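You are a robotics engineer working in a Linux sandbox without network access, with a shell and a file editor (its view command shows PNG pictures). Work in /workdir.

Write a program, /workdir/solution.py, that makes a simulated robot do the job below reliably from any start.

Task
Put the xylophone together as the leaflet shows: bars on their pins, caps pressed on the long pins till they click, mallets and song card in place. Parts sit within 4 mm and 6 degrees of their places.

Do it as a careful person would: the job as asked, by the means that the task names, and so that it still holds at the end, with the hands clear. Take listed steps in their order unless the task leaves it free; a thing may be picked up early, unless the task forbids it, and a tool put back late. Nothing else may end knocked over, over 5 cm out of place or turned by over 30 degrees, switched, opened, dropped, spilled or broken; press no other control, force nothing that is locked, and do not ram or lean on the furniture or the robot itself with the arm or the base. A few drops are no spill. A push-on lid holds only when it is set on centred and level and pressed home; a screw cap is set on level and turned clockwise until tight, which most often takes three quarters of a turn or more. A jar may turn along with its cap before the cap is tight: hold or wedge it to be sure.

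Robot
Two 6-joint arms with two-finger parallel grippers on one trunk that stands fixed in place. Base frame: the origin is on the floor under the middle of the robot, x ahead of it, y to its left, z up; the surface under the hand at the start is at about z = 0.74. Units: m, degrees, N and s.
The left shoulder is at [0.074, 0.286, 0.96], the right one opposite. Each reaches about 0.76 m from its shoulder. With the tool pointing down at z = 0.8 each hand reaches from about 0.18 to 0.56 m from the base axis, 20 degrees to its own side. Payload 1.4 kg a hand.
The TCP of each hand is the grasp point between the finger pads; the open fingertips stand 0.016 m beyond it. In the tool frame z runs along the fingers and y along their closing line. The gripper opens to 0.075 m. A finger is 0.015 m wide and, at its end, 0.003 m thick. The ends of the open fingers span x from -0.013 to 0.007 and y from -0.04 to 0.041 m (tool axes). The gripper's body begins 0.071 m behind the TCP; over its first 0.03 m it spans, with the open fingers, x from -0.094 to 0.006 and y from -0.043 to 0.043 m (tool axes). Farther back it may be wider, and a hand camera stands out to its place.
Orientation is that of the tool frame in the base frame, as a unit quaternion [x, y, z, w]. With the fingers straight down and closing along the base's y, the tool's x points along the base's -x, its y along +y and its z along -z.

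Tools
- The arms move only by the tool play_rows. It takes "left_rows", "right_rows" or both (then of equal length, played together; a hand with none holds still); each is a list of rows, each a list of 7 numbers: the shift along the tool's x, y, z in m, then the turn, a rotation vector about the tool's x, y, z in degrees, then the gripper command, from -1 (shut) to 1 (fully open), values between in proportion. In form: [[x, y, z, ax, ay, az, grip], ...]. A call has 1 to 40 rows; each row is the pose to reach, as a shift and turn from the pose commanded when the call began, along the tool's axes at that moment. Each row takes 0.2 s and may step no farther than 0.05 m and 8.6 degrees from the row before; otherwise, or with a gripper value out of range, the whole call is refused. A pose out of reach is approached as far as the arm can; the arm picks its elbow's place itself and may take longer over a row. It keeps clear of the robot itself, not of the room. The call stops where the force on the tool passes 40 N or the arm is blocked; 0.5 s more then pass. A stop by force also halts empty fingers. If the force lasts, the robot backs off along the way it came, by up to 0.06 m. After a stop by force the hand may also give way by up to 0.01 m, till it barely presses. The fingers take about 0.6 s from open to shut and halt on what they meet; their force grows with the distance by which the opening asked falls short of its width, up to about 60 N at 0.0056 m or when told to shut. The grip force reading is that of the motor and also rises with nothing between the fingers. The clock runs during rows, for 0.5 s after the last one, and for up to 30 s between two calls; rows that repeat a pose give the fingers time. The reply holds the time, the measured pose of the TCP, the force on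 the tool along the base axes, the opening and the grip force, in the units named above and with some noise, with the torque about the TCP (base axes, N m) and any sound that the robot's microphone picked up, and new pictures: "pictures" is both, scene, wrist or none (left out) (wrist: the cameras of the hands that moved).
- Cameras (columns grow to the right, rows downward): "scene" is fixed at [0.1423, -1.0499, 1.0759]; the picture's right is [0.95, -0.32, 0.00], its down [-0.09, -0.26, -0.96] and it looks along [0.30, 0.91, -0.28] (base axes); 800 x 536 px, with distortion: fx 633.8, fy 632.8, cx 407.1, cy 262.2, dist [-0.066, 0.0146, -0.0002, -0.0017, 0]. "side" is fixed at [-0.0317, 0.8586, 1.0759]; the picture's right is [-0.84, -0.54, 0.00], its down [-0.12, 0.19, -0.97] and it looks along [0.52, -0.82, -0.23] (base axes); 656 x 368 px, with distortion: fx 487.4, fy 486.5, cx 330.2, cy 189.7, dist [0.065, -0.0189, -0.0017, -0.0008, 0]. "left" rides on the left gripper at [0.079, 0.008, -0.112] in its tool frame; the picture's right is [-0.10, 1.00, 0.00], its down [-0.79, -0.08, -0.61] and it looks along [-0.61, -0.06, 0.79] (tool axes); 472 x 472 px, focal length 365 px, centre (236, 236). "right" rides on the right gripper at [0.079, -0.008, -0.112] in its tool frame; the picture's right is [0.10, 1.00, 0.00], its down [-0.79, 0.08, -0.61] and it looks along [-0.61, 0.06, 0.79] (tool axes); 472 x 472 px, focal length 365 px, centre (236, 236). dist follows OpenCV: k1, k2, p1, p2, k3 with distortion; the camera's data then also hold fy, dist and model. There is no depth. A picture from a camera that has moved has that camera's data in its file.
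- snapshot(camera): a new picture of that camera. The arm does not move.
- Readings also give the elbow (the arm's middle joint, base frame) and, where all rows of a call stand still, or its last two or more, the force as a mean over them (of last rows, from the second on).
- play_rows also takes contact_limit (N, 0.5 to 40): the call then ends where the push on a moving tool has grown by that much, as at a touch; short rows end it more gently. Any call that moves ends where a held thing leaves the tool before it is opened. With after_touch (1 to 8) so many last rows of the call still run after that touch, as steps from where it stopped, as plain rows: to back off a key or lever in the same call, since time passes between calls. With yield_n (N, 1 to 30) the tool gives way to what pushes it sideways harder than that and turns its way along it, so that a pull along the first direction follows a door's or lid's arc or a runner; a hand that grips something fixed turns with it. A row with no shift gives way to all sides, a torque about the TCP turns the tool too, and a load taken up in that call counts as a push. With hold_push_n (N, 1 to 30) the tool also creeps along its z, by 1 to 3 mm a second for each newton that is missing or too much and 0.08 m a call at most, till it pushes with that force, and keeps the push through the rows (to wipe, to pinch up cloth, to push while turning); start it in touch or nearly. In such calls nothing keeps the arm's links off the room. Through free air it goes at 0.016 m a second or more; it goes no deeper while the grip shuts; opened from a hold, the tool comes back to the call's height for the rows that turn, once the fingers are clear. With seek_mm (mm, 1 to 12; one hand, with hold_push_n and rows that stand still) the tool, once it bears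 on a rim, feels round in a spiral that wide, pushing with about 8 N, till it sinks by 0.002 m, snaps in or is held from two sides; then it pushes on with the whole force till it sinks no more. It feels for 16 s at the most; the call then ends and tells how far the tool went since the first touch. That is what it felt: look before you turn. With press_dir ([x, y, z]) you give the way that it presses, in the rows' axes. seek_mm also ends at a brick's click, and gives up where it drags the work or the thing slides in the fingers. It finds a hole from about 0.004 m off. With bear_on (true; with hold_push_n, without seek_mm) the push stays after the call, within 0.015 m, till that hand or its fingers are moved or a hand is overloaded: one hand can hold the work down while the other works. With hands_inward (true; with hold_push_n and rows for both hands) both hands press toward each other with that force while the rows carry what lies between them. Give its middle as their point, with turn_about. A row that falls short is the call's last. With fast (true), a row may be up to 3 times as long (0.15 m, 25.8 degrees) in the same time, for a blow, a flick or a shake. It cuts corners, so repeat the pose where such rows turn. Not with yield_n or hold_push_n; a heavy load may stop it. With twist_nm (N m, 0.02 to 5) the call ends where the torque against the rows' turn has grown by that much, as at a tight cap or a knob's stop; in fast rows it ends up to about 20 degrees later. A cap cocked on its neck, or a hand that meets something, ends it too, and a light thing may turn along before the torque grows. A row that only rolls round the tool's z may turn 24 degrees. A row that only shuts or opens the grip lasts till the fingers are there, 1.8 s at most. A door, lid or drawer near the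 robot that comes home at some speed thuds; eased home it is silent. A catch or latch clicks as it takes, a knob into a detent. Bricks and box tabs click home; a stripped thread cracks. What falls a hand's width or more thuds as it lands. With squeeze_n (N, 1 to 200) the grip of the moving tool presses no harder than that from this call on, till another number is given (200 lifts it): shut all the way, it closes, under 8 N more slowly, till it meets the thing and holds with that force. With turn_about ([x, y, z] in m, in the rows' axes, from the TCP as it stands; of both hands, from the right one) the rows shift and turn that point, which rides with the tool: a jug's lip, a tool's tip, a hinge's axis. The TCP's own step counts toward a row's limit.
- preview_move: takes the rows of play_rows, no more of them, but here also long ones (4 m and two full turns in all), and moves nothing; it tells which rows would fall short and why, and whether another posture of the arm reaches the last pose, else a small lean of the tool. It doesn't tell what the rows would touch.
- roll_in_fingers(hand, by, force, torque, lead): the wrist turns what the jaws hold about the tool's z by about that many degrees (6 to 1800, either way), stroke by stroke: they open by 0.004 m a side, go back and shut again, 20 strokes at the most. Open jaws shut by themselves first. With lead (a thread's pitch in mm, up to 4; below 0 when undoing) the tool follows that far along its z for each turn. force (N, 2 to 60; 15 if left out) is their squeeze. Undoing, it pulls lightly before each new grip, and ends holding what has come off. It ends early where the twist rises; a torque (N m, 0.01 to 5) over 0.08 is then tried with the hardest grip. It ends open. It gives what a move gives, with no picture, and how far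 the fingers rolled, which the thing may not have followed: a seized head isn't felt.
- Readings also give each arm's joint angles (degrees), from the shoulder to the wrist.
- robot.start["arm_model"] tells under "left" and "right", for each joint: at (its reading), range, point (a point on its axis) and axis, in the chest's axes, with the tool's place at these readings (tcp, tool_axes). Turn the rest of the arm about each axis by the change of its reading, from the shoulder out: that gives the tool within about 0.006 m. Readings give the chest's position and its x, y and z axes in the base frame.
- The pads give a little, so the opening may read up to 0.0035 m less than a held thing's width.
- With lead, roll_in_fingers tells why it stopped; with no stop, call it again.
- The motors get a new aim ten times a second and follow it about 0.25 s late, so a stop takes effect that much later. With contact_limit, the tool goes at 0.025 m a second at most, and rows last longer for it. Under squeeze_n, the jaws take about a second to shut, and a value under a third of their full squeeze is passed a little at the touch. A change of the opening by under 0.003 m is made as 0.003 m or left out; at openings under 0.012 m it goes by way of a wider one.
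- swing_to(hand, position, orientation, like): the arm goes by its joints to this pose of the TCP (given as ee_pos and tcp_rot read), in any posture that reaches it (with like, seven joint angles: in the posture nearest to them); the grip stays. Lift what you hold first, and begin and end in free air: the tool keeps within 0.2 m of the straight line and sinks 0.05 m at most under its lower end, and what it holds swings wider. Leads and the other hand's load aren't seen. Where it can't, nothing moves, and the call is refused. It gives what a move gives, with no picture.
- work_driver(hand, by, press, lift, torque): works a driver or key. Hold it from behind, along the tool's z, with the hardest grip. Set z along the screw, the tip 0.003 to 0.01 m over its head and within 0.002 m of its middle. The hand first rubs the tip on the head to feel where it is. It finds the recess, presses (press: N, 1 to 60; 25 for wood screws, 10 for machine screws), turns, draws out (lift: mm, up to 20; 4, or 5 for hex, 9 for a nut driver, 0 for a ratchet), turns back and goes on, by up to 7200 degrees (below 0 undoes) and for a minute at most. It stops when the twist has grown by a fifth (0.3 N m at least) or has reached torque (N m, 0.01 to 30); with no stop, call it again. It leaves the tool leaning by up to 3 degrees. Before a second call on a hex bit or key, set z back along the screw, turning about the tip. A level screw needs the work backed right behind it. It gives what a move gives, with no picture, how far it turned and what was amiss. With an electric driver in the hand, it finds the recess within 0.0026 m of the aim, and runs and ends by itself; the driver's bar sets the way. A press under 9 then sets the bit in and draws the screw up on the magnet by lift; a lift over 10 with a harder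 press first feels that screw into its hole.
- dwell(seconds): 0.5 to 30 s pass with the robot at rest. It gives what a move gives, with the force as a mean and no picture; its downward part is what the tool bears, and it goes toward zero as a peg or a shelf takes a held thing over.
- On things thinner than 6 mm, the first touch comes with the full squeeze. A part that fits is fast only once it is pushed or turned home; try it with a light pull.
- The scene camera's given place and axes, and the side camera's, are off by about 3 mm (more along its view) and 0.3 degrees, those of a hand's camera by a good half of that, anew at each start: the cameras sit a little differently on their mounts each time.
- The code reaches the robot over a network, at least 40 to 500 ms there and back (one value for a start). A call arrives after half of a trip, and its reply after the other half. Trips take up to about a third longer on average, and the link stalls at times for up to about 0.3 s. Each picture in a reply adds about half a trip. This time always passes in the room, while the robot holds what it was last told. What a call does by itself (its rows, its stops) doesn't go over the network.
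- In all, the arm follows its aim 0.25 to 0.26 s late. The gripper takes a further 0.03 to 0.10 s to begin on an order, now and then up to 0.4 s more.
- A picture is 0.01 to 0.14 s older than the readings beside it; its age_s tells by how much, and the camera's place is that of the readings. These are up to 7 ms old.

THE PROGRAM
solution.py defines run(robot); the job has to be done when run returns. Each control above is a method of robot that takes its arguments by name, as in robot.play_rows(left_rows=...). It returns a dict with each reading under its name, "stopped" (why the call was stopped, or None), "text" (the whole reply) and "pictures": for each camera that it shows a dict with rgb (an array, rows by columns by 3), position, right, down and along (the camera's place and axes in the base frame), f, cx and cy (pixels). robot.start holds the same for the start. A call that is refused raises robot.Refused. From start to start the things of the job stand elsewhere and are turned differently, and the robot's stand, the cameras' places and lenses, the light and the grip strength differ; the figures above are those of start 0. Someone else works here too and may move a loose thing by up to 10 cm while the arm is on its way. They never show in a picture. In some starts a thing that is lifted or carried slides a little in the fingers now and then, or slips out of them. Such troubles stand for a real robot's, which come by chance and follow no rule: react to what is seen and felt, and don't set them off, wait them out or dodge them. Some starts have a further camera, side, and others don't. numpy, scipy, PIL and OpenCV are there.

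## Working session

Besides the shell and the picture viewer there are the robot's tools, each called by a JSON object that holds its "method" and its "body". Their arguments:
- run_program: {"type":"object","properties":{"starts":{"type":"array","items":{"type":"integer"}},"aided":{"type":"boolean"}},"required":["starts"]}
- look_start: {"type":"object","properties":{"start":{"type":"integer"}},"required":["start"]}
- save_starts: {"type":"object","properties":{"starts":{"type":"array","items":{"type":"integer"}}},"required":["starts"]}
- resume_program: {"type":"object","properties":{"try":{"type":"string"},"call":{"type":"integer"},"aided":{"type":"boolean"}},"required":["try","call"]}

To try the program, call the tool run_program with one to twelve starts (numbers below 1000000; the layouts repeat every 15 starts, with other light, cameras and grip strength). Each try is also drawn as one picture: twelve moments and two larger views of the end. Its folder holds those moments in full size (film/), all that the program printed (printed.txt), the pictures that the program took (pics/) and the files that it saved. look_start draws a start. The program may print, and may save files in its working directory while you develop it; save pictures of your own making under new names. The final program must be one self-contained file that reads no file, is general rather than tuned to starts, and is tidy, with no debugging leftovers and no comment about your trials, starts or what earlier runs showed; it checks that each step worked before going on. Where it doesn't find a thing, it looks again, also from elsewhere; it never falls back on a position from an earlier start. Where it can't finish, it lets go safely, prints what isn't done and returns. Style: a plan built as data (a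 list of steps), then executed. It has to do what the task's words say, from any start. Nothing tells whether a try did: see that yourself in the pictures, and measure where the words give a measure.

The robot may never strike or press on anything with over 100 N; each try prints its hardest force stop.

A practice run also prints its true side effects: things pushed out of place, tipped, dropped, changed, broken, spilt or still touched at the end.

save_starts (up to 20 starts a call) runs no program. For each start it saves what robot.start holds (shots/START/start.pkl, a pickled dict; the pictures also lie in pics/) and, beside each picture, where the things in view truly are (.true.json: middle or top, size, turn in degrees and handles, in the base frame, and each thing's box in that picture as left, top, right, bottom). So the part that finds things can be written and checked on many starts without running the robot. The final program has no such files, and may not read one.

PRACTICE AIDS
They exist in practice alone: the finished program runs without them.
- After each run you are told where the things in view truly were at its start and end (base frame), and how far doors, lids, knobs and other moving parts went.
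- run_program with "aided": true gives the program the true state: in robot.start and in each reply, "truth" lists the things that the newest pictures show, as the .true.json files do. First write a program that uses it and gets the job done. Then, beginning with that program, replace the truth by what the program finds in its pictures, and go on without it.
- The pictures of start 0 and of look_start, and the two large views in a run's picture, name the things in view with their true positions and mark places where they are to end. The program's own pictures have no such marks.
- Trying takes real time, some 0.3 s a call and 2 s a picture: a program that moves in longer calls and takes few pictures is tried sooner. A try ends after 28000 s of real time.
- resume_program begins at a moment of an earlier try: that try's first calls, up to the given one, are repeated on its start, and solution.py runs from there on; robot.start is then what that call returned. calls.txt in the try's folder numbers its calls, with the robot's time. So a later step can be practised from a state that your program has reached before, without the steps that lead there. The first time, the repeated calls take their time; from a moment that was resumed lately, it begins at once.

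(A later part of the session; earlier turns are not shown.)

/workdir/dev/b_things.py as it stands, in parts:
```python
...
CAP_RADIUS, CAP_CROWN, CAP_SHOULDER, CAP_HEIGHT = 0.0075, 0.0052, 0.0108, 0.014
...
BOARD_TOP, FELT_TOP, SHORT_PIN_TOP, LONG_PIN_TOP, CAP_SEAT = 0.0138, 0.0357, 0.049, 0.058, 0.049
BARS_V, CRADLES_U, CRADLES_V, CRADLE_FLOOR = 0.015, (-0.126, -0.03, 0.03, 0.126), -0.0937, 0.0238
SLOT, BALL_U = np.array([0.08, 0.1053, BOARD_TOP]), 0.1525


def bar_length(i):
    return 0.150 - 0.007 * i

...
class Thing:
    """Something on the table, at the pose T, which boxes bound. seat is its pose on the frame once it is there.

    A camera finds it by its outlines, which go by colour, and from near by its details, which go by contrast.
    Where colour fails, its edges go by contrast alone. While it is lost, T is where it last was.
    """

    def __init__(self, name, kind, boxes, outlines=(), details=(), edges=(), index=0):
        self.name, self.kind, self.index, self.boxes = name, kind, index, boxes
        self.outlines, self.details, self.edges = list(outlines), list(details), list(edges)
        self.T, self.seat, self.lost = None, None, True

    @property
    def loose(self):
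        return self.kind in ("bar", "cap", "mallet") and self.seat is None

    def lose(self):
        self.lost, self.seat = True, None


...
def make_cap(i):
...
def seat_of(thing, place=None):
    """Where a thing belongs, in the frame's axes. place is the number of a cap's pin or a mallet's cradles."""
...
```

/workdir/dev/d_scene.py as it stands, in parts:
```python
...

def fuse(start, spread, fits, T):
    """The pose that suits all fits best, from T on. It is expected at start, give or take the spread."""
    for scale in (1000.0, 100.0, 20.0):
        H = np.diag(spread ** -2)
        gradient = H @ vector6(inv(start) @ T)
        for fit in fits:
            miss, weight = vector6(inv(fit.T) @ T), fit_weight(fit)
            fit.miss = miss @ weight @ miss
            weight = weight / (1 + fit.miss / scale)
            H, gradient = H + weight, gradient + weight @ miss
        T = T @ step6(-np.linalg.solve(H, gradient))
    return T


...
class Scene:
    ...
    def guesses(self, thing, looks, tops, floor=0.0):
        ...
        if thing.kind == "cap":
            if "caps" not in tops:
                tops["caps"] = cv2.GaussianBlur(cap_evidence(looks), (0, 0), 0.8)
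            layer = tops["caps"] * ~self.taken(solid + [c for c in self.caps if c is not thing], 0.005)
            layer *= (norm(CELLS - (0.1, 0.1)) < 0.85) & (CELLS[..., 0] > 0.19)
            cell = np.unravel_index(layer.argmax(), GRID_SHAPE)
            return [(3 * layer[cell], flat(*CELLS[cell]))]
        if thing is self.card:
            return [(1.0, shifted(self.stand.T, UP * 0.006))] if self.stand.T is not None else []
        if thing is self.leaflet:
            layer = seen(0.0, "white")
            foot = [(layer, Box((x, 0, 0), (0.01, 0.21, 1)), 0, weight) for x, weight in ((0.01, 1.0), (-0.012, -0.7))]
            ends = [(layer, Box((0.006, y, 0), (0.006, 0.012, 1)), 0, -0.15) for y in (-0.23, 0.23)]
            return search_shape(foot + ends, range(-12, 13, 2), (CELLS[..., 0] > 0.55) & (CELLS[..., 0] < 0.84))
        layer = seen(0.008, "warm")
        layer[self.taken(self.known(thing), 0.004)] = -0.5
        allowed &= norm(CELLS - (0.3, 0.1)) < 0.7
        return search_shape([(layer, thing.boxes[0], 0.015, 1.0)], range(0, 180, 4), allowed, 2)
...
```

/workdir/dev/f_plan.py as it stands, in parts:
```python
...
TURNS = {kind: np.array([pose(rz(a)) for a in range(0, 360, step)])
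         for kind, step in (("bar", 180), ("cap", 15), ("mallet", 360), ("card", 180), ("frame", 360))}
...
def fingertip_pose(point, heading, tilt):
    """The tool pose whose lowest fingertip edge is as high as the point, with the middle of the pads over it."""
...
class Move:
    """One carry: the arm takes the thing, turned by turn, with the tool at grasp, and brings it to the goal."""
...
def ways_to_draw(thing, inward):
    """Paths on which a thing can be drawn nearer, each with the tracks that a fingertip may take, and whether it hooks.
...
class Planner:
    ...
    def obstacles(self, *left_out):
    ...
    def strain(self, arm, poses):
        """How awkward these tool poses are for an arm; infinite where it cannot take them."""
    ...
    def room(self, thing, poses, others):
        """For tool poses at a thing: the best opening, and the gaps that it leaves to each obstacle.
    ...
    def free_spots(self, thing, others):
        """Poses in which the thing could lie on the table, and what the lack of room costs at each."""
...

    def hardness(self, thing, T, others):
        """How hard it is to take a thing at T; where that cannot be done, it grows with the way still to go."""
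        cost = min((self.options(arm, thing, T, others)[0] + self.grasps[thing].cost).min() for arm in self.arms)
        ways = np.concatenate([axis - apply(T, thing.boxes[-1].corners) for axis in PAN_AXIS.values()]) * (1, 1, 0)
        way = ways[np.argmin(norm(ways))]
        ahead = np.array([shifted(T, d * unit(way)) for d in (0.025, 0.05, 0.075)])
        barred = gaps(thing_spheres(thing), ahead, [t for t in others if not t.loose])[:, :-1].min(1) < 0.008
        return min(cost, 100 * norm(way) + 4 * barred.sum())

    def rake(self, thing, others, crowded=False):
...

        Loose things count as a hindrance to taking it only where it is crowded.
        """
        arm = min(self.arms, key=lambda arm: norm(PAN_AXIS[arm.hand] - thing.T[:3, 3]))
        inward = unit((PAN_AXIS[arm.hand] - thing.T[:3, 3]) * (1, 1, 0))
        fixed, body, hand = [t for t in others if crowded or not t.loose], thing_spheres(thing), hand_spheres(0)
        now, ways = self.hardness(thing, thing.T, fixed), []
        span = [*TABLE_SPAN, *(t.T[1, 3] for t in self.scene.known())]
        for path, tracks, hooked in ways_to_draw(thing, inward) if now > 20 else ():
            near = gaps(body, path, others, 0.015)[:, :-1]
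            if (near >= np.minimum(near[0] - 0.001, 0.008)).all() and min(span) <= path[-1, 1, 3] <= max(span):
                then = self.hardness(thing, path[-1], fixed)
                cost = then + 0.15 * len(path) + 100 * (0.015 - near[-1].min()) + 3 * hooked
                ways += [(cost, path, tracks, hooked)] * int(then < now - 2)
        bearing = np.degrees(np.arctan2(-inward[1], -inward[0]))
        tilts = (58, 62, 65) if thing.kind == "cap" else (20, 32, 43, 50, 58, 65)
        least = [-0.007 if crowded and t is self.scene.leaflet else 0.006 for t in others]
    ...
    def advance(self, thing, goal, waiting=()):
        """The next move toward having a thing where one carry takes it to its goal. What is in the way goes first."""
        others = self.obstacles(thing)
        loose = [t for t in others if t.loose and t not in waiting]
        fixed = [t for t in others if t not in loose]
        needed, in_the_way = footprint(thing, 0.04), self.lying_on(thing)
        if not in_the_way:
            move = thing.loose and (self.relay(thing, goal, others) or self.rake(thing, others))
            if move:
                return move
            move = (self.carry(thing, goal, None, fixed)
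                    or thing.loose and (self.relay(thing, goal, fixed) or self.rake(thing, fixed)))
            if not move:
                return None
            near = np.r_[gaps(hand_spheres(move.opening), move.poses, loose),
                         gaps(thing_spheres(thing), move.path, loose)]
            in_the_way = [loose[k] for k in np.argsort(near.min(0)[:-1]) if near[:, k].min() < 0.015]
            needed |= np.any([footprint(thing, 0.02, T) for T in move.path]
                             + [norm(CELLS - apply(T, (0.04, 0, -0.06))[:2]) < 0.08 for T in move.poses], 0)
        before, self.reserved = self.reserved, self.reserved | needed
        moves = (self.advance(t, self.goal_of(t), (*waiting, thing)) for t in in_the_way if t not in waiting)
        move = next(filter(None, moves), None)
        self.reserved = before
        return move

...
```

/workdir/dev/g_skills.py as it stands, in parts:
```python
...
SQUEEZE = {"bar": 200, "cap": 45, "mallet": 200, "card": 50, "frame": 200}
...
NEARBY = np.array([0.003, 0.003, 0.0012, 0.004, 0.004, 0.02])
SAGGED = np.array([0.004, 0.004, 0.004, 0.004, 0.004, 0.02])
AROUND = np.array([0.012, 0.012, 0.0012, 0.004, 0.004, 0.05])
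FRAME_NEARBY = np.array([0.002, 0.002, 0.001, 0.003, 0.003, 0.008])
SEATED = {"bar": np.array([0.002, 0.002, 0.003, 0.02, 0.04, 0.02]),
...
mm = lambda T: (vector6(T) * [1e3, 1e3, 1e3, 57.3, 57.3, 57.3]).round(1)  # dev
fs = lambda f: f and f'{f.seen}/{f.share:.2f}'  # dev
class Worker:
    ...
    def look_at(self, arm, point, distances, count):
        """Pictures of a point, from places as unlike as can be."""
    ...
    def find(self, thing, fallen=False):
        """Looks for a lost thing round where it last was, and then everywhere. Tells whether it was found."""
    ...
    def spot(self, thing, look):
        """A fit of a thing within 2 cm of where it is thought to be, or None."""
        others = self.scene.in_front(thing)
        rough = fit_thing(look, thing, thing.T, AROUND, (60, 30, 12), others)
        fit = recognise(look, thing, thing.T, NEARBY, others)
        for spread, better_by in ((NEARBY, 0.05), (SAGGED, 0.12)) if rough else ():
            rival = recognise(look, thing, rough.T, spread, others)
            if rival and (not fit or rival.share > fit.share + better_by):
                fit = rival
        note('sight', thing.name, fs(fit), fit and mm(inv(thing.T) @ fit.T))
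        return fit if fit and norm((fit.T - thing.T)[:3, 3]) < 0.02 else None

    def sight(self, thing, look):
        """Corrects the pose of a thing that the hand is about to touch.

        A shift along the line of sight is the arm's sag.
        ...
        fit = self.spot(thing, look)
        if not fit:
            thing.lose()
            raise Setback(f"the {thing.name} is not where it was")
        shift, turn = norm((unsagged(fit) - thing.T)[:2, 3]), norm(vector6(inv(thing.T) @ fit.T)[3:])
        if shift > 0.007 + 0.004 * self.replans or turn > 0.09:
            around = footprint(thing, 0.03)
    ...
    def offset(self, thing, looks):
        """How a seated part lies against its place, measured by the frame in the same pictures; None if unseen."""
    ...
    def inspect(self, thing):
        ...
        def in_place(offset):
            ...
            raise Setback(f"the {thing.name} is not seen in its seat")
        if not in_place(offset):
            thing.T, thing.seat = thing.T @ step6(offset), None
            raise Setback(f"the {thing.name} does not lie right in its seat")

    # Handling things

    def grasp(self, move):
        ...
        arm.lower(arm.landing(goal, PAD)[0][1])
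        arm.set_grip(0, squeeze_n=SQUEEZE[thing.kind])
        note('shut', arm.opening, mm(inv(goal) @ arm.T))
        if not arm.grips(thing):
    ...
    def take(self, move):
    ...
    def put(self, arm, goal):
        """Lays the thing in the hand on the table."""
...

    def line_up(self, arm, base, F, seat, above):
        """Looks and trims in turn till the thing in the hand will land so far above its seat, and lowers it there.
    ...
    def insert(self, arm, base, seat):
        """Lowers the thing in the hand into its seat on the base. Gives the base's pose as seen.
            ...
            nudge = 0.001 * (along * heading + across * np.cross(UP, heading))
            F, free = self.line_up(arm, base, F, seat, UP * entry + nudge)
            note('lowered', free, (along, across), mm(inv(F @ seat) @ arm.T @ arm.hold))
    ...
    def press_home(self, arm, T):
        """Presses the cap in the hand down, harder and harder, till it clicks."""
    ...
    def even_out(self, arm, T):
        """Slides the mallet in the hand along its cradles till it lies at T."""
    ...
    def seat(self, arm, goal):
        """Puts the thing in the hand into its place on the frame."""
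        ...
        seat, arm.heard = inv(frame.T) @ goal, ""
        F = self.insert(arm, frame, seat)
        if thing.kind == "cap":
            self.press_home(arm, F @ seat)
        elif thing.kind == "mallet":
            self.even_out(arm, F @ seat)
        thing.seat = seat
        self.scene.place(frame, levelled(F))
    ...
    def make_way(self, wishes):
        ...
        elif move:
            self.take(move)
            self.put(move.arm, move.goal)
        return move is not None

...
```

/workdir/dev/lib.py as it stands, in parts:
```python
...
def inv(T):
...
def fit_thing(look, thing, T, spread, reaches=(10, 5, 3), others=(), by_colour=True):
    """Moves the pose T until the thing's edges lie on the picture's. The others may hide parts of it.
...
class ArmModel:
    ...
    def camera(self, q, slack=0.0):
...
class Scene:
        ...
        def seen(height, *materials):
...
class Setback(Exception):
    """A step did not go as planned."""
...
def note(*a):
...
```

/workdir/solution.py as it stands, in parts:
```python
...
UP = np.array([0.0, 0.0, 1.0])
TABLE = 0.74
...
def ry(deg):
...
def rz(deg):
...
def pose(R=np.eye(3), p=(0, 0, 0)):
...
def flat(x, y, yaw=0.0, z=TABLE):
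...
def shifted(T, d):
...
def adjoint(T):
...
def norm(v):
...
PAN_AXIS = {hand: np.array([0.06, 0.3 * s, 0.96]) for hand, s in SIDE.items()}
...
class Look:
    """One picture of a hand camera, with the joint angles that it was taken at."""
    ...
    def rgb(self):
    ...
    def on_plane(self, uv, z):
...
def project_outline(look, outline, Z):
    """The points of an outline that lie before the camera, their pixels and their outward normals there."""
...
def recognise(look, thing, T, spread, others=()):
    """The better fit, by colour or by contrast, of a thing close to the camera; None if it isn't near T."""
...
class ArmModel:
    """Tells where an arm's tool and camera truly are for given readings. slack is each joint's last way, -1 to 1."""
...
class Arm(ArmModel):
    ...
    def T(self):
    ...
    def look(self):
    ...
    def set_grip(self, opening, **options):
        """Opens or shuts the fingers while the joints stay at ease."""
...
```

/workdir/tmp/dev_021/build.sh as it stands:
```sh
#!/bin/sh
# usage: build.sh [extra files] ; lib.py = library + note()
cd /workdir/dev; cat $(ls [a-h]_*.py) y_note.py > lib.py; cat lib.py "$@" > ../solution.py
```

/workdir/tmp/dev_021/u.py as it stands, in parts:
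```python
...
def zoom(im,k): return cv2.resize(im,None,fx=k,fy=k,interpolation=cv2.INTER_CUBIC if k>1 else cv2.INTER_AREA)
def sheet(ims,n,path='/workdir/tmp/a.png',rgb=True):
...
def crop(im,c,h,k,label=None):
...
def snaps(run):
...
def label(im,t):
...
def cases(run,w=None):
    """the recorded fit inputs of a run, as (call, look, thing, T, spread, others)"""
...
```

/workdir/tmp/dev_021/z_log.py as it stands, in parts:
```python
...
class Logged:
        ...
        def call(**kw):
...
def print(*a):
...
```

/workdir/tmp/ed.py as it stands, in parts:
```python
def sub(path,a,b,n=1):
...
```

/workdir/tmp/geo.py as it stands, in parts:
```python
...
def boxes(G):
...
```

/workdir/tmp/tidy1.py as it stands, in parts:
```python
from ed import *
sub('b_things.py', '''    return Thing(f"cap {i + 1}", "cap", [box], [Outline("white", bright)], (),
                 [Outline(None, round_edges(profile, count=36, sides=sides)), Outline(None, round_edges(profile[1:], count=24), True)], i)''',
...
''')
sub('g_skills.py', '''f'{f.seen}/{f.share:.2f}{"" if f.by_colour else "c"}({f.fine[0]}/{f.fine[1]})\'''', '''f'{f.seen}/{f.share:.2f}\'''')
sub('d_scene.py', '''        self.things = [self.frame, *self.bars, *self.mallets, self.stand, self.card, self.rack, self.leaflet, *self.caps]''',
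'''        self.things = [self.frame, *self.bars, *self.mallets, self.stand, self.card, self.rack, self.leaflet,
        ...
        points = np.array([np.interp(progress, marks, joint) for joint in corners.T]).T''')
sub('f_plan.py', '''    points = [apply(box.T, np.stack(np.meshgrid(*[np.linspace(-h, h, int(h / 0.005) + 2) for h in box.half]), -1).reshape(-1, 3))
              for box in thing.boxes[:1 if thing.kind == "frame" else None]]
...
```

```bash
cd /workdir/tmp; cat > fix1.py <<'EOF'
from ed import *
# a stop while the fingers shut
sub('g_skills.py', '''        arm.set_grip(0, squeeze_n=SQUEEZE[thing.kind])
''', '''        # The fingers may hold the thing even if a jolt stops the call.
        with suppress(Setback):
            arm.set_grip(0, squeeze_n=SQUEEZE[thing.kind])
''')
# the arc, and learning from a failed inspection
sub('g_skills.py', '''    def line_up(self, arm, base, F, seat, above):''', '''    def lead(self, arm, T):
        """The shift along its seat T that a mallet or a card needs at first, as the shoulder lowers it on an arc."""
        out, along = T[:3, 3] - PAN_AXIS[arm.hand], T[:3, 0] * (arm.held.kind in ("mallet", "card"))
        return 0.004 * -out[2] * (out @ along) / norm(out[:2]) ** 2 * along

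    def line_up(self, arm, base, F, seat, above):''')
sub('g_skills.py', "seat, UP * entry + nudge)", "seat, UP * entry + nudge + self.lead(arm, F @ seat))")
sub('g_skills.py', '''        F = self.insert(arm, frame, seat)
        if thing.kind == "cap":
            self.press_home(arm, F @ seat)
        elif thing.kind == "mallet":
            self.even_out(arm, F @ seat)
''', '''        aim = shifted(seat, (-thing.strayed, 0, 0))
        F = self.insert(arm, frame, aim)
        if thing.kind == "cap":
            self.press_home(arm, F @ aim)
        elif thing.kind == "mallet":
            self.even_out(arm, F @ aim)
''')
sub('g_skills.py', '''        if not in_place(offset):
''', '''        if not in_place(offset):
            if thing.kind != "bar":
                strayed = thing.strayed + np.clip(thing.seat[0, 0] * offset[0], -0.0012, 0.0012)
                thing.strayed = np.clip(strayed, -0.0024, 0.0024)
''')
sub('b_things.py', '''While it is lost, T is where it last was.
''', '''While it is lost, T is where it last was.
    strayed is how far along the frame it has ended from where it was aimed.
''')
sub('b_things.py', "self.T, self.seat, self.lost = None, None, True", "self.T, self.seat, self.lost, self.strayed = None, None, True, 0.0")
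# where the card may be
sub('d_scene.py', '''            return [(1.0, shifted(self.stand.T, UP * 0.006))] if self.stand.T is not None else []
''', '''            places = [None if self.stand.T is None else shifted(self.stand.T, UP * 0.006), thing.T]
            return [(1.0, T) for T in places + [self.frame.T @ seat_of(thing)] if T is not None]
''')
EOF
python3 fix1.py; cd ../dev; ./build.sh; cp ../tmp/final_022.py ../solution.py; cat > ../tmp/t1.py <<'EOF'
"""toppled-cap detector on the lying cap of 114 and on upright caps of the dev runs"""
import sys; sys.path.insert(0,'/workdir/dev')
from u import *; import lib; from lib import *; import time
SIDEWAYS, HEADLONG = pose(ry(90), (-CAP_HEIGHT / 2, 0, CAP_RADIUS)), pose(ry(180), (0, 0, CAP_HEIGHT))
def level(spread,T):
    A=adjoint(pose(T[:3,:3].T)); return A@np.diag(spread**2)@A.T
def rivals(look,cap,T,others=()):
    sp=np.array([.003,.003,.0012,.004,.004,.2])
    P=[pose(rz(a),T[:3,3])@SIDEWAYS for a in range(0,360,30)]+[T@HEADLONG]
    return [recognise(look,cap,p,level(sp,p),others) for p in P]
if __name__=='__main__':
    S=snaps('022_start114'); cap=make_cap(0); ims=[]
    arm=ArmModel('left')
    for c in (579,613,622,631,694,703,714,744,773):
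        h,p=S[c]; look=Look(arm,p,.0388)
        g=cv2.GaussianBlur(look.rgb.min(-1),(0,0),7)-cv2.GaussianBlur(look.rgb.min(-1),(0,0),25); g[look.gripper>0]=-9; g[:60]=g[260:]=-9; g[:,:150]=g[:,330:]=-9
        uv=np.array(np.unravel_index(g.argmax(),g.shape))[::-1]; P=look.on_plane([uv],TABLE+.011)[0]; T=flat(*P[:2]); cap.T=T
        t0=time.time(); up=recognise(look,cap,T,NEARBY); up2=recognise(look,cap,T,SAGGED); R=rivals(look,cap,T)
        print(c,fs(up),fs(up2),'|',' '.join('%.2f'%f.share if f else ' -- ' for f in R),round(time.time()-t0,1))
        b=max(filter(None,R),key=lambda f:f.share,default=None); o=zoom(np.uint8(look.rgb),4)
        if b:
            print('   ',b.T[:3,2].round(2),(b.T@[0,0,.007,1]).round(4))
            for ol in cap.edges:
                for q in project_outline(look,ol,b.in_camera)[1]: cv2.circle(o,tuple(np.round(((q+.5)*4-.5)*16).astype(int).tolist()),14,(255,0,0),-1,cv2.LINE_AA,4)
        ims.append(label(crop(o,uv*4,130,1),c))
    sheet(ims,5)
EOF
python3 ../tmp/t1.py
```

```text
579 62/0.72 61/0.71 | 0.60 0.52  --  0.54  --   --   --   --  0.56  --   --  0.62 0.80 0.4
    [ 0.  0. -1.] [0.3708 0.3738 0.7467 1.    ]
613 None None |  --   --  0.65  --  0.73 0.77  --   --   --   --   --  0.56 0.55 0.3
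    [-0.74  0.67 -0.  ] [0.3971 0.3438 0.7469 1.    ]
622 None None | 0.54  --  0.51  --  0.80 0.80  --   --   --   --  0.55 0.69 0.69 0.3
    [-0.74  0.67 -0.  ] [0.3988 0.3448 0.7476 1.    ]
631 None None |  --   --   --   --  0.80 0.86  --   --   --   --  0.55 0.55 0.64 0.3
    [-0.75  0.66 -0.  ] [0.3979 0.3434 0.7467 1.    ]
694 None None | 0.54 0.57  --  0.53 0.77 0.76  --   --   --   --  0.71 0.63 0.60 0.3
    [-0.73  0.69 -0.  ] [0.3984 0.3422 0.7465 1.    ]
703 None None |  --   --  0.56  --  0.76 0.72  --   --   --   --  0.56  --  0.54 0.3
    [-0.74  0.67  0.  ] [0.3974 0.3424 0.7475 1.    ]
714 None None | 0.56  --  0.60  --  0.72 0.83 0.51  --   --   --  0.64 0.61 0.55 0.3
    [-0.76  0.66  0.  ] [0.3984 0.3423 0.7476 1.    ]
744 None None |  --   --   --   --   --   --   --   --   --   --   --   --   --  0.0
773 None None |  --   --   --   --   --   --   --   --   --   --   --   --   --  0.0
```

View /workdir/tmp/a.png

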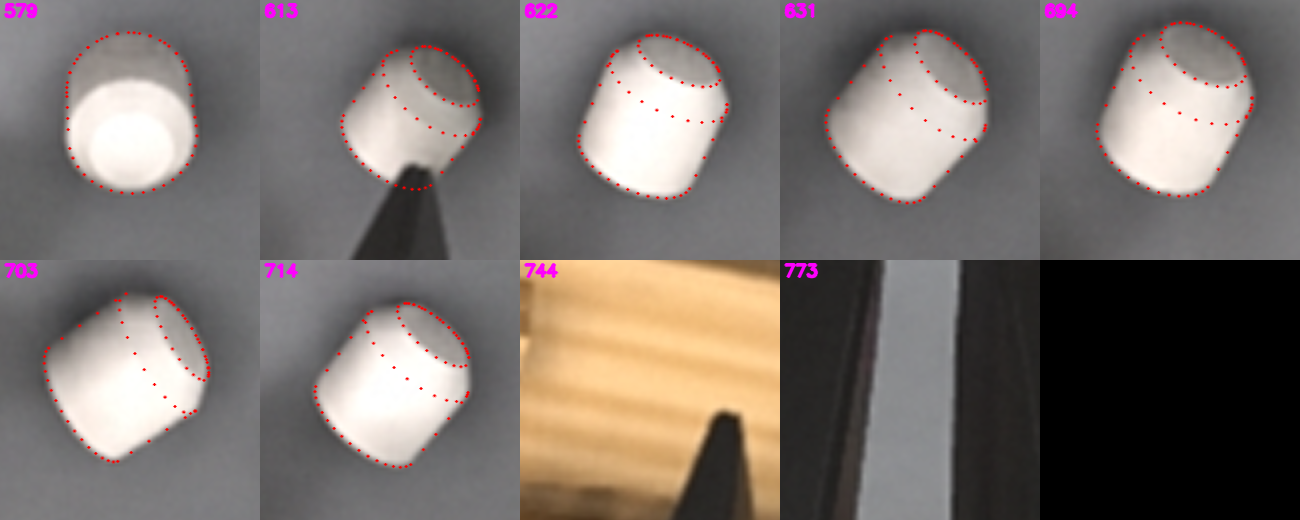

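```bash
cd /workdir/tmp; cat > t2.py <<'EOF'
import sys; sys.path.insert(0,'/workdir/dev'); sys.path.insert(0,'/workdir/tmp')
from t1 import *
rows=[]
for d in sorted(glob.glob('/workdir/runs/021_*'))[int(sys.argv[1])::2]:
    run=os.path.basename(d); seen=set()
    for call,look,t,T,sp,os_ in cases(run):
        if t.kind=='cap' and np.ndim(sp)==1 and abs(T[2,3]-TABLE)<.006 and (look.call,t.name) not in seen and norm(look.camera[:3,3]-T[:3,3])<.21:
            seen.add((look.call,t.name)); up=recognise(look,t,T,NEARBY,os_); R=rivals(look,t,up.T if up else T,os_)[:12]
            rows.append((up.share if up else 0,max([f.share for f in R if f],default=0),run,look.call))
rows.sort(key=lambda r:r[0]-r[1]); print(len(rows),np.percentile([r[0] for r in rows],[0,5,25,50,95]),np.percentile([r[1] for r in rows],[50,90,100])); print([(round(a,2),round(b,2),r[4:],c) for a,b,r,c in rows[:6]])
EOF
python3 t2.py 0 & python3 t2.py 1; wait
```

```text
62 [0.5581 0.6437 0.7067 0.756  0.869 ] [0.728  0.8642 0.9455]
[(0.73, 0.91, 'start94', 607), (0.77, 0.95, 'start98', 658), (0.77, 0.91, 'start100', 766), (0.77, 0.9, 'start100', 570), (0.64, 0.76, 'start104', 688), (0.63, 0.75, 'start94', 639)]
65 [0.5465 0.6419 0.7176 0.759  0.8575] [0.7143 0.8381 0.9643]
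[(0.77, 0.96, 'start103', 787), (0.67, 0.82, 'start95', 669), (0.66, 0.8, 'start99', 647), (0.81, 0.95, 'start101', 632), (0.78, 0.87, 'start93', 761), (0.71, 0.8, 'start99', 786)]
```

```bash
cd /workdir/tmp; cat > fix2.py <<'EOF'
from ed import *
sub('b_things.py', '''SLOT, BALL_U = np.array([0.08, 0.1053, BOARD_TOP]), 0.1525
''', '''SLOT, BALL_U = np.array([0.08, 0.1053, BOARD_TOP]), 0.1525
# A cap that lies on its side, and one that leans on its rim so little that it falls upright, against the table under it.
ON_ITS_SIDE = pose(ry(90), (-CAP_HEIGHT / 2, 0, CAP_RADIUS))
ON_ITS_RIM = pose(ry(22), (0, 0, CAP_RADIUS * np.sin(np.radians(22))))
'''.replace("so little that it falls upright, against the table under it", "so little that it falls upright, over their spots"))
sub('b_things.py', '''    def lose(self):''', '''    @property
    def toppled(self):
        return self.kind == "cap" and self.T[2, 2] < 0.5

    def lose(self):''')
sub('d_scene.py', '''def fuse(start''', '''def level_spread(spread, T):
    """A spread along and about level axes, as a covariance in the axes of the pose T."""
    A = adjoint(pose(T[:3, :3].T))
    return A @ np.diag(spread ** 2) @ A.T


def fuse(start''')
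sub('f_plan.py', '''    def hardness(self''', '''    def stand_up(self, cap):
        """A carry that turns a toppled cap till it leans on its rim, or None."""
        others, moves = self.obstacles(cap), []
        spots, cramp = self.free_spots(cap, others)
        goals = (spots[:, None] @ TURNS["cap"] @ ON_ITS_RIM).reshape(-1, 4, 4)
        costs = np.repeat(cramp, len(TURNS["cap"])) + 5 * norm((goals - cap.T)[:, :2, 3])
        for arm in self.arms:
            for heading, tilt in ((0, -25), (0, -17), (180, 43), (180, 51)):
                grasp = inv(ON_ITS_SIDE) @ fingertip_pose((0, 0, 0.0025), heading, tilt)
                cost = costs + self.strain(arm, cap.T[None] @ grasp) + self.strain(arm, goals @ grasp)
                for k in np.argsort(cost)[:min(np.isfinite(cost).sum(), 20)]:
                    openings, near = self.room(cap, np.array([cap.T, goals[k]]) @ grasp, others)
                    if near.min() > 0.002:
                        moves.append(Move(arm, cap, grasp, np.eye(4), goals[k], openings[0], cost[k]))
        return min(moves, key=lambda move: move.cost, default=None)

    def hardness(self''')
sub('f_plan.py', "ways_to_draw(thing, inward) if now > 20 else ():", "ways_to_draw(thing, inward) if now > 20 and not thing.toppled else ():")
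sub('f_plan.py', '''What is in the way goes first."""
''', '''What is in the way goes first."""
        if thing.toppled:
            return self.stand_up(thing)
''')
sub('g_skills.py', '''FRAME_NEARBY =''', '''ROLLED = np.array([0.003, 0.003, 0.0012, 0.004, 0.004, 0.15])
FRAME_NEARBY =''')
sub('g_skills.py', '''        rough = fit_thing(look, thing, thing.T, AROUND, (60, 30, 12), others)
        fit = recognise(look, thing, thing.T, NEARBY, others)
''', '''        if thing.toppled:
            return recognise(look, thing, thing.T, level_spread(ROLLED, thing.T), others)
        rough = fit_thing(look, thing, thing.T, AROUND, (60, 30, 12), others)
        fit = recognise(look, thing, thing.T, NEARBY, others)
''')
sub('g_skills.py', '''    def sight(self, thing, look):''', '''    def see_if_toppled(self, cap, look):
        """Where a cap may lie on its side instead of standing, it looks from several sides how it does."""
        def fits(T, looks):
            return list(filter(None, (recognise(look, cap, T, level_spread(ROLLED, T)) for look in looks)))

        middle = (cap.T @ cap.boxes[0].T)[:3, 3]
        poses = [flat(*middle[:2], yaw) @ ON_ITS_SIDE for yaw in range(0, 360, 15)]
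        if any(fit.share > 0.65 for T in poses[::2] for fit in fits(T, [look])):
            looks = [look] + self.look_at(look.arm, middle, (0.21, 0.24), 4)
            note('toppled?', [round(sum(fit.seen * fit.share for fit in fits(T, looks))) for T in poses + [flat(*middle[:2])]])
            best = max((fits(T, looks) for T in poses + [flat(*middle[:2])]),
                       key=lambda found: sum(fit.seen * fit.share for fit in found))
            cap.T = best[0].T if best else cap.T
            note('toppled', cap.toppled, mm(cap.T), [fs(f) for f in best])
            if best and cap.toppled:
                raise Setback(f"the {cap.name} lies on its side")

    def sight(self, thing, look):''')
sub('g_skills.py', '''        if not fit:
            thing.lose()
''', '''        if not fit:
            if thing.kind == "cap":
                self.see_if_toppled(thing, look)
            thing.lose()
''')
sub('g_skills.py', '''            self.take(move)
            self.put(move.arm, move.goal)
''', '''            toppled = move.thing.toppled
            self.take(move)
            self.put(move.arm, move.goal)
            if toppled:
                move.thing.lose()
                self.find(move.thing)
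''')
EOF
python3 fix2.py; cd ../dev; cat exp11.py exp12.py; ls ../runs/021_start99/ | grep state | tr '\n' ' '; grep -n "saved\|GRASP cap" ../runs/021_start99/notes.txt | cut -c1-130 | sed -n 9,30p
```

```text
def run(robot):
    w = resume(robot, '018_start84/state_760'); sc, pl = w.scene, w.planner; save_state(w)
    arm = w.arms[1]; o = [c for c in sc.caps if c.seat is None][0]
    for roll, tilt, side, beyond in TRIALS:
        inward = unit((PAN_AXIS['right'] - o.T[:3, 3]) * (1, 1, 0)); bearing = np.degrees(np.arctan2(-inward[1], -inward[0])); s = np.cross(UP, inward)
        R = tool_rot(bearing, tilt) @ rz(roll); steps = np.outer((0, 0.006, 0.012), inward); a = o.T[:3, 3].copy()
        pt = apply(o.T, CAP_HEIGHT * UP) - beyond * 1e-3 * inward + side * 1e-3 * s
        try: w.draw(Stroke(arm, o, np.array([pose(R, pt + d - R @ lowest_tip(R)) for d in steps]), np.array([shifted(o.T, d) for d in steps]), False))
        except Setback as e: note('fail', e); w.recover(False)
        d = o.T[:3, 3] - a; note('RESULT', roll, tilt, side, beyond, 'came', round(d @ inward * 1e3), round(d @ s * 1e3))
    w.use(None)
TRIALS = [(90, 65, 0, 9), (90, 65, 2, 9), (90, 62, -2, 9), (90, 62, 3.5, 9), (90, 62, -3.5, 9), (90, 58, 3, 6), (90, 58, -3, 12), (70, 62, 0, 9), (70, 62, -2, 9), (70, 62, 2, 9)]

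def run(robot):
    w = resume(robot, STATE); sc, pl = w.scene, w.planner; rng = np.random.default_rng(SEED); done = set(); seat = Worker.seat
    def dropping(self, arm, goal):
        t = arm.held
        if t in done or t.kind not in ('bar', 'mallet'): return seat(self, arm, goal)
        done.add(t)
        for _ in range(50):
            G = pose(rz(rng.uniform(-40, 40)) @ goal[:3, :3], goal[:3, 3] + np.r_[rng.uniform(-.06, .06, 2), rng.uniform(.04, .06)])
            if np.isfinite(pl.strain(arm, (G @ inv(arm.hold))[None])[0]): break
        self.travel(arm, G @ inv(arm.hold)); note('DROP', t.name, mm(G)); arm.set_grip(arm.opening + .02); arm.rise(.02); arm.set_grip(0)
        raise Setback('dropped')
    Worker.seat = dropping
    for step in PLAN[FIRST:]:
        if 'cap' in step[0] or 'card' in step[0] or 'still' in step[0]: continue
        ok = carry_out(w, robot, *step); save_state(w, step[0] + str(ok))
    w.use(None)
STATE, SEED, FIRST, TRIES = '018_start86/state_178', 1, 3, 4
state_142.pkl state_169.pkl state_242.pkl state_286.pkl state_318.pkl state_409.pkl state_473.pkl state_500.pkl state_526.pkl state_561.pkl state_591.pkl state_619.pkl state_643.pkl state_675.pkl state_707.pkl state_753.pkl state_812.pkl state_841.pkl state_875.pkl state_89.pkl state_943.pkl state_950.pkl state_957.pkl 216:473 saved put the blue bar on its pins 823
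235:500 saved put the purple bar on its pins 869
254:526 saved put the pink bar on its pins 911
255:526 GRASP cap 1 left [0.4383 0.3995 0.74  ] tilt 10 cost 0.2 to [0.5138 0.263  0.789 ]
278:561 saved press a cap on the red bar's long pin 966
279:561 GRASP cap 5 left [0.5158 0.4102 0.7399] tilt 10 cost 0.3 to [0.51  0.224 0.789]
300:591 saved press a cap on the orange bar's long pin 1011
301:591 GRASP cap 8 left [0.3835 0.3682 0.7399] tilt 10 cost 0.3 to [0.5078 0.1829 0.789 ]
321:619 saved press a cap on the yellow bar's long pin 1054
322:619 GRASP cap 4 left [0.3039 0.2587 0.7397] tilt 10 cost 0.4 to [0.506  0.1427 0.789 ]
339:643 saved press a cap on the green bar's long pin 1092
340:643 GRASP cap 6 right [ 0.4305 -0.441   0.7401] tilt 30 cost 2.7 to [0.5023 0.103  0.789 ]
359:675 saved press a cap on the teal bar's long pin 1146
360:675 GRASP cap 2 right [ 0.5797 -0.3835  0.7402] tilt 30 cost 1.5 to [0.5011 0.0629 0.789 ]
379:707 saved press a cap on the blue bar's long pin 1198
380:707 GRASP cap 3 left [0.6783 0.4593 0.7399] tilt 45 cost 2.2 to [0.565 0.45  0.74 ]
386:726 GRASP cap 3 left [0.5619 0.4474 0.74  ] tilt 20 cost 0.6 to [0.4995 0.0223 0.789 ]
405:753 saved press a cap on the purple bar's long pin 1272
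422:784 GRASP cap 7 right [ 0.6416 -0.1147  0.74  ] tilt 30 cost 3.4 to [ 0.4963 -0.0167  0.789 ]
442:812 saved press a cap on the pink bar's long pin 1372
444:812 saved bring the cradles and the slot within reach 1372
468:841 saved lay the first mallet in its cradles 1422
```

```bash
cd /workdir; ls; ls dev tmp; wc -l dev/*.py; cat dev/build.sh; cat dev/exp12.py
```

```text
dev
dev_v012
pics
runs
shots
solution.py
start0
tmp
dev:
a_base.py
b_things.py
build.sh
c_vision.py
d_scene.py
e_arm.py
exp1.py
exp10.py
exp11.py
exp12.py
exp2.py
exp3.py
exp4.py
exp5.py
exp6.py
exp7.py
exp8.py
exp9.py
expc.py
f_plan.py
final.py
fit0.py
g_skills.py
h_run.py
kin.py
lib.py
u.py
y_note.py
z_log.py

tmp:
H.npy
H118.npy
M_left.npy
M_right.npy
a.png
b.png
ba.py
ba2.py
ba3.py
c0.pkl
c1.pkl
c1.py
c10.pkl
c11.pkl
c12.pkl
c13.pkl
c14.pkl
c2.pkl
c2.py
c3.pkl
c3.py
c4.pkl
c4.py
c5.pkl
c6.pkl
c7.pkl
c8.pkl
c9.pkl
cal1.pkl
cal2.pkl
cal3.pkl
cases
cov.py
cp.py
d1.py
d2.py
d3.py
d4.py
d5.py
d6.py
d7.py
d8.py
dev_021
dev_v1
e.py
e1.py
e2.py
e3.py
e30.py
e31.py
e32.py
e33.py
e4.py
e5.py
e6.py
ed.py
em.py
f_plan_v1.py
fake.py
final_022.py
fix1.py
fix2.py
g_skills_v1.py
geo.pkl
geo.py
h1.py
h2.py
h3.py
h4.py
h5.py
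h6.py
h7.py
h8.py
h9.py
kin0.py
lf.py
lf2.py
m0.png
m1.png
m2.png
m3.png
mc.py
mc.sh
mc_out.txt
mclib
mk.py
o1.txt
o2.txt
p.sh
pl.sh
q.py
q2.py
re_008_start11.pkl
re_008_start26.pkl
rg.py
rg1.pkl
rg_a.py
rg_b.py
rg_c.py
s55.py
sb.sh
sc0.pkl
sc1.pkl
sc10.pkl
sc11.pkl
sc12.pkl
sc13.pkl
sc14.pkl
sc2.pkl
sc3.pkl
sc4.pkl
sc5.pkl
sc6.pkl
sc7.pkl
sc8.pkl
sc9.pkl
t.py
t1.py
t10.py
t11.py
t12.py
t13.py
t2.py
t3.py
t4.py
t5.py
t6.py
t7.py
t8.py
t9.py
tc.py
tidy1.py
top0.png
top1.png
top10.png
top11.png
top12.png
top13.png
top14.png
top2.png
top3.png
top4.png
top5.png
top6.png
top7.png
top8.png
top9.png
v1.py
v2.py
v3.py
v4.py
v5.py
w1.py
w2.py
w3.py
x1.py
x2.py
x3.py
x4.py
x5.py
x6.py
x7.py
x8.py
   175 dev/a_base.py
   218 dev/b_things.py
   460 dev/c_vision.py
   224 dev/d_scene.py
   161 dev/e_arm.py
    41 dev/exp1.py
    11 dev/exp10.py
    13 dev/exp11.py
    18 dev/exp12.py
    46 dev/exp2.py
    39 dev/exp3.py
    42 dev/exp4.py
    29 dev/exp5.py
    15 dev/exp6.py
    22 dev/exp7.py
    25 dev/exp8.py
     3 dev/exp9.py
    27 dev/expc.py
   453 dev/f_plan.py
    21 dev/final.py
   103 dev/fit0.py
   572 dev/g_skills.py
    51 dev/h_run.py
    53 dev/kin.py
  2283 dev/lib.py
   152 dev/u.py
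    26 dev/y_note.py
    32 dev/z_log.py
  5315 total
#!/bin/sh
# usage: build.sh [extra files] ; lib.py = library + note()
cd /workdir/dev; cat $(ls [a-h]_*.py) y_note.py > lib.py; cat lib.py "$@" > ../solution.py

def run(robot):
    w = resume(robot, STATE); sc, pl = w.scene, w.planner; rng = np.random.default_rng(SEED); done = set(); seat = Worker.seat
    def dropping(self, arm, goal):
        t = arm.held
        if t in done or t.kind not in ('bar', 'mallet'): return seat(self, arm, goal)
        done.add(t)
        for _ in range(50):
            G = pose(rz(rng.uniform(-40, 40)) @ goal[:3, :3], goal[:3, 3] + np.r_[rng.uniform(-.06, .06, 2), rng.uniform(.04, .06)])
            if np.isfinite(pl.strain(arm, (G @ inv(arm.hold))[None])[0]): break
        self.travel(arm, G @ inv(arm.hold)); note('DROP', t.name, mm(G)); arm.set_grip(arm.opening + .02); arm.rise(.02); arm.set_grip(0)
        raise Setback('dropped')
    Worker.seat = dropping
    for step in PLAN[FIRST:]:
        if 'cap' in step[0] or 'card' in step[0] or 'still' in step[0]: continue
        ok = carry_out(w, robot, *step); save_state(w, step[0] + str(ok))
    w.use(None)
STATE, SEED, FIRST, TRIES = '018_start86/state_178', 1, 3, 4
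```

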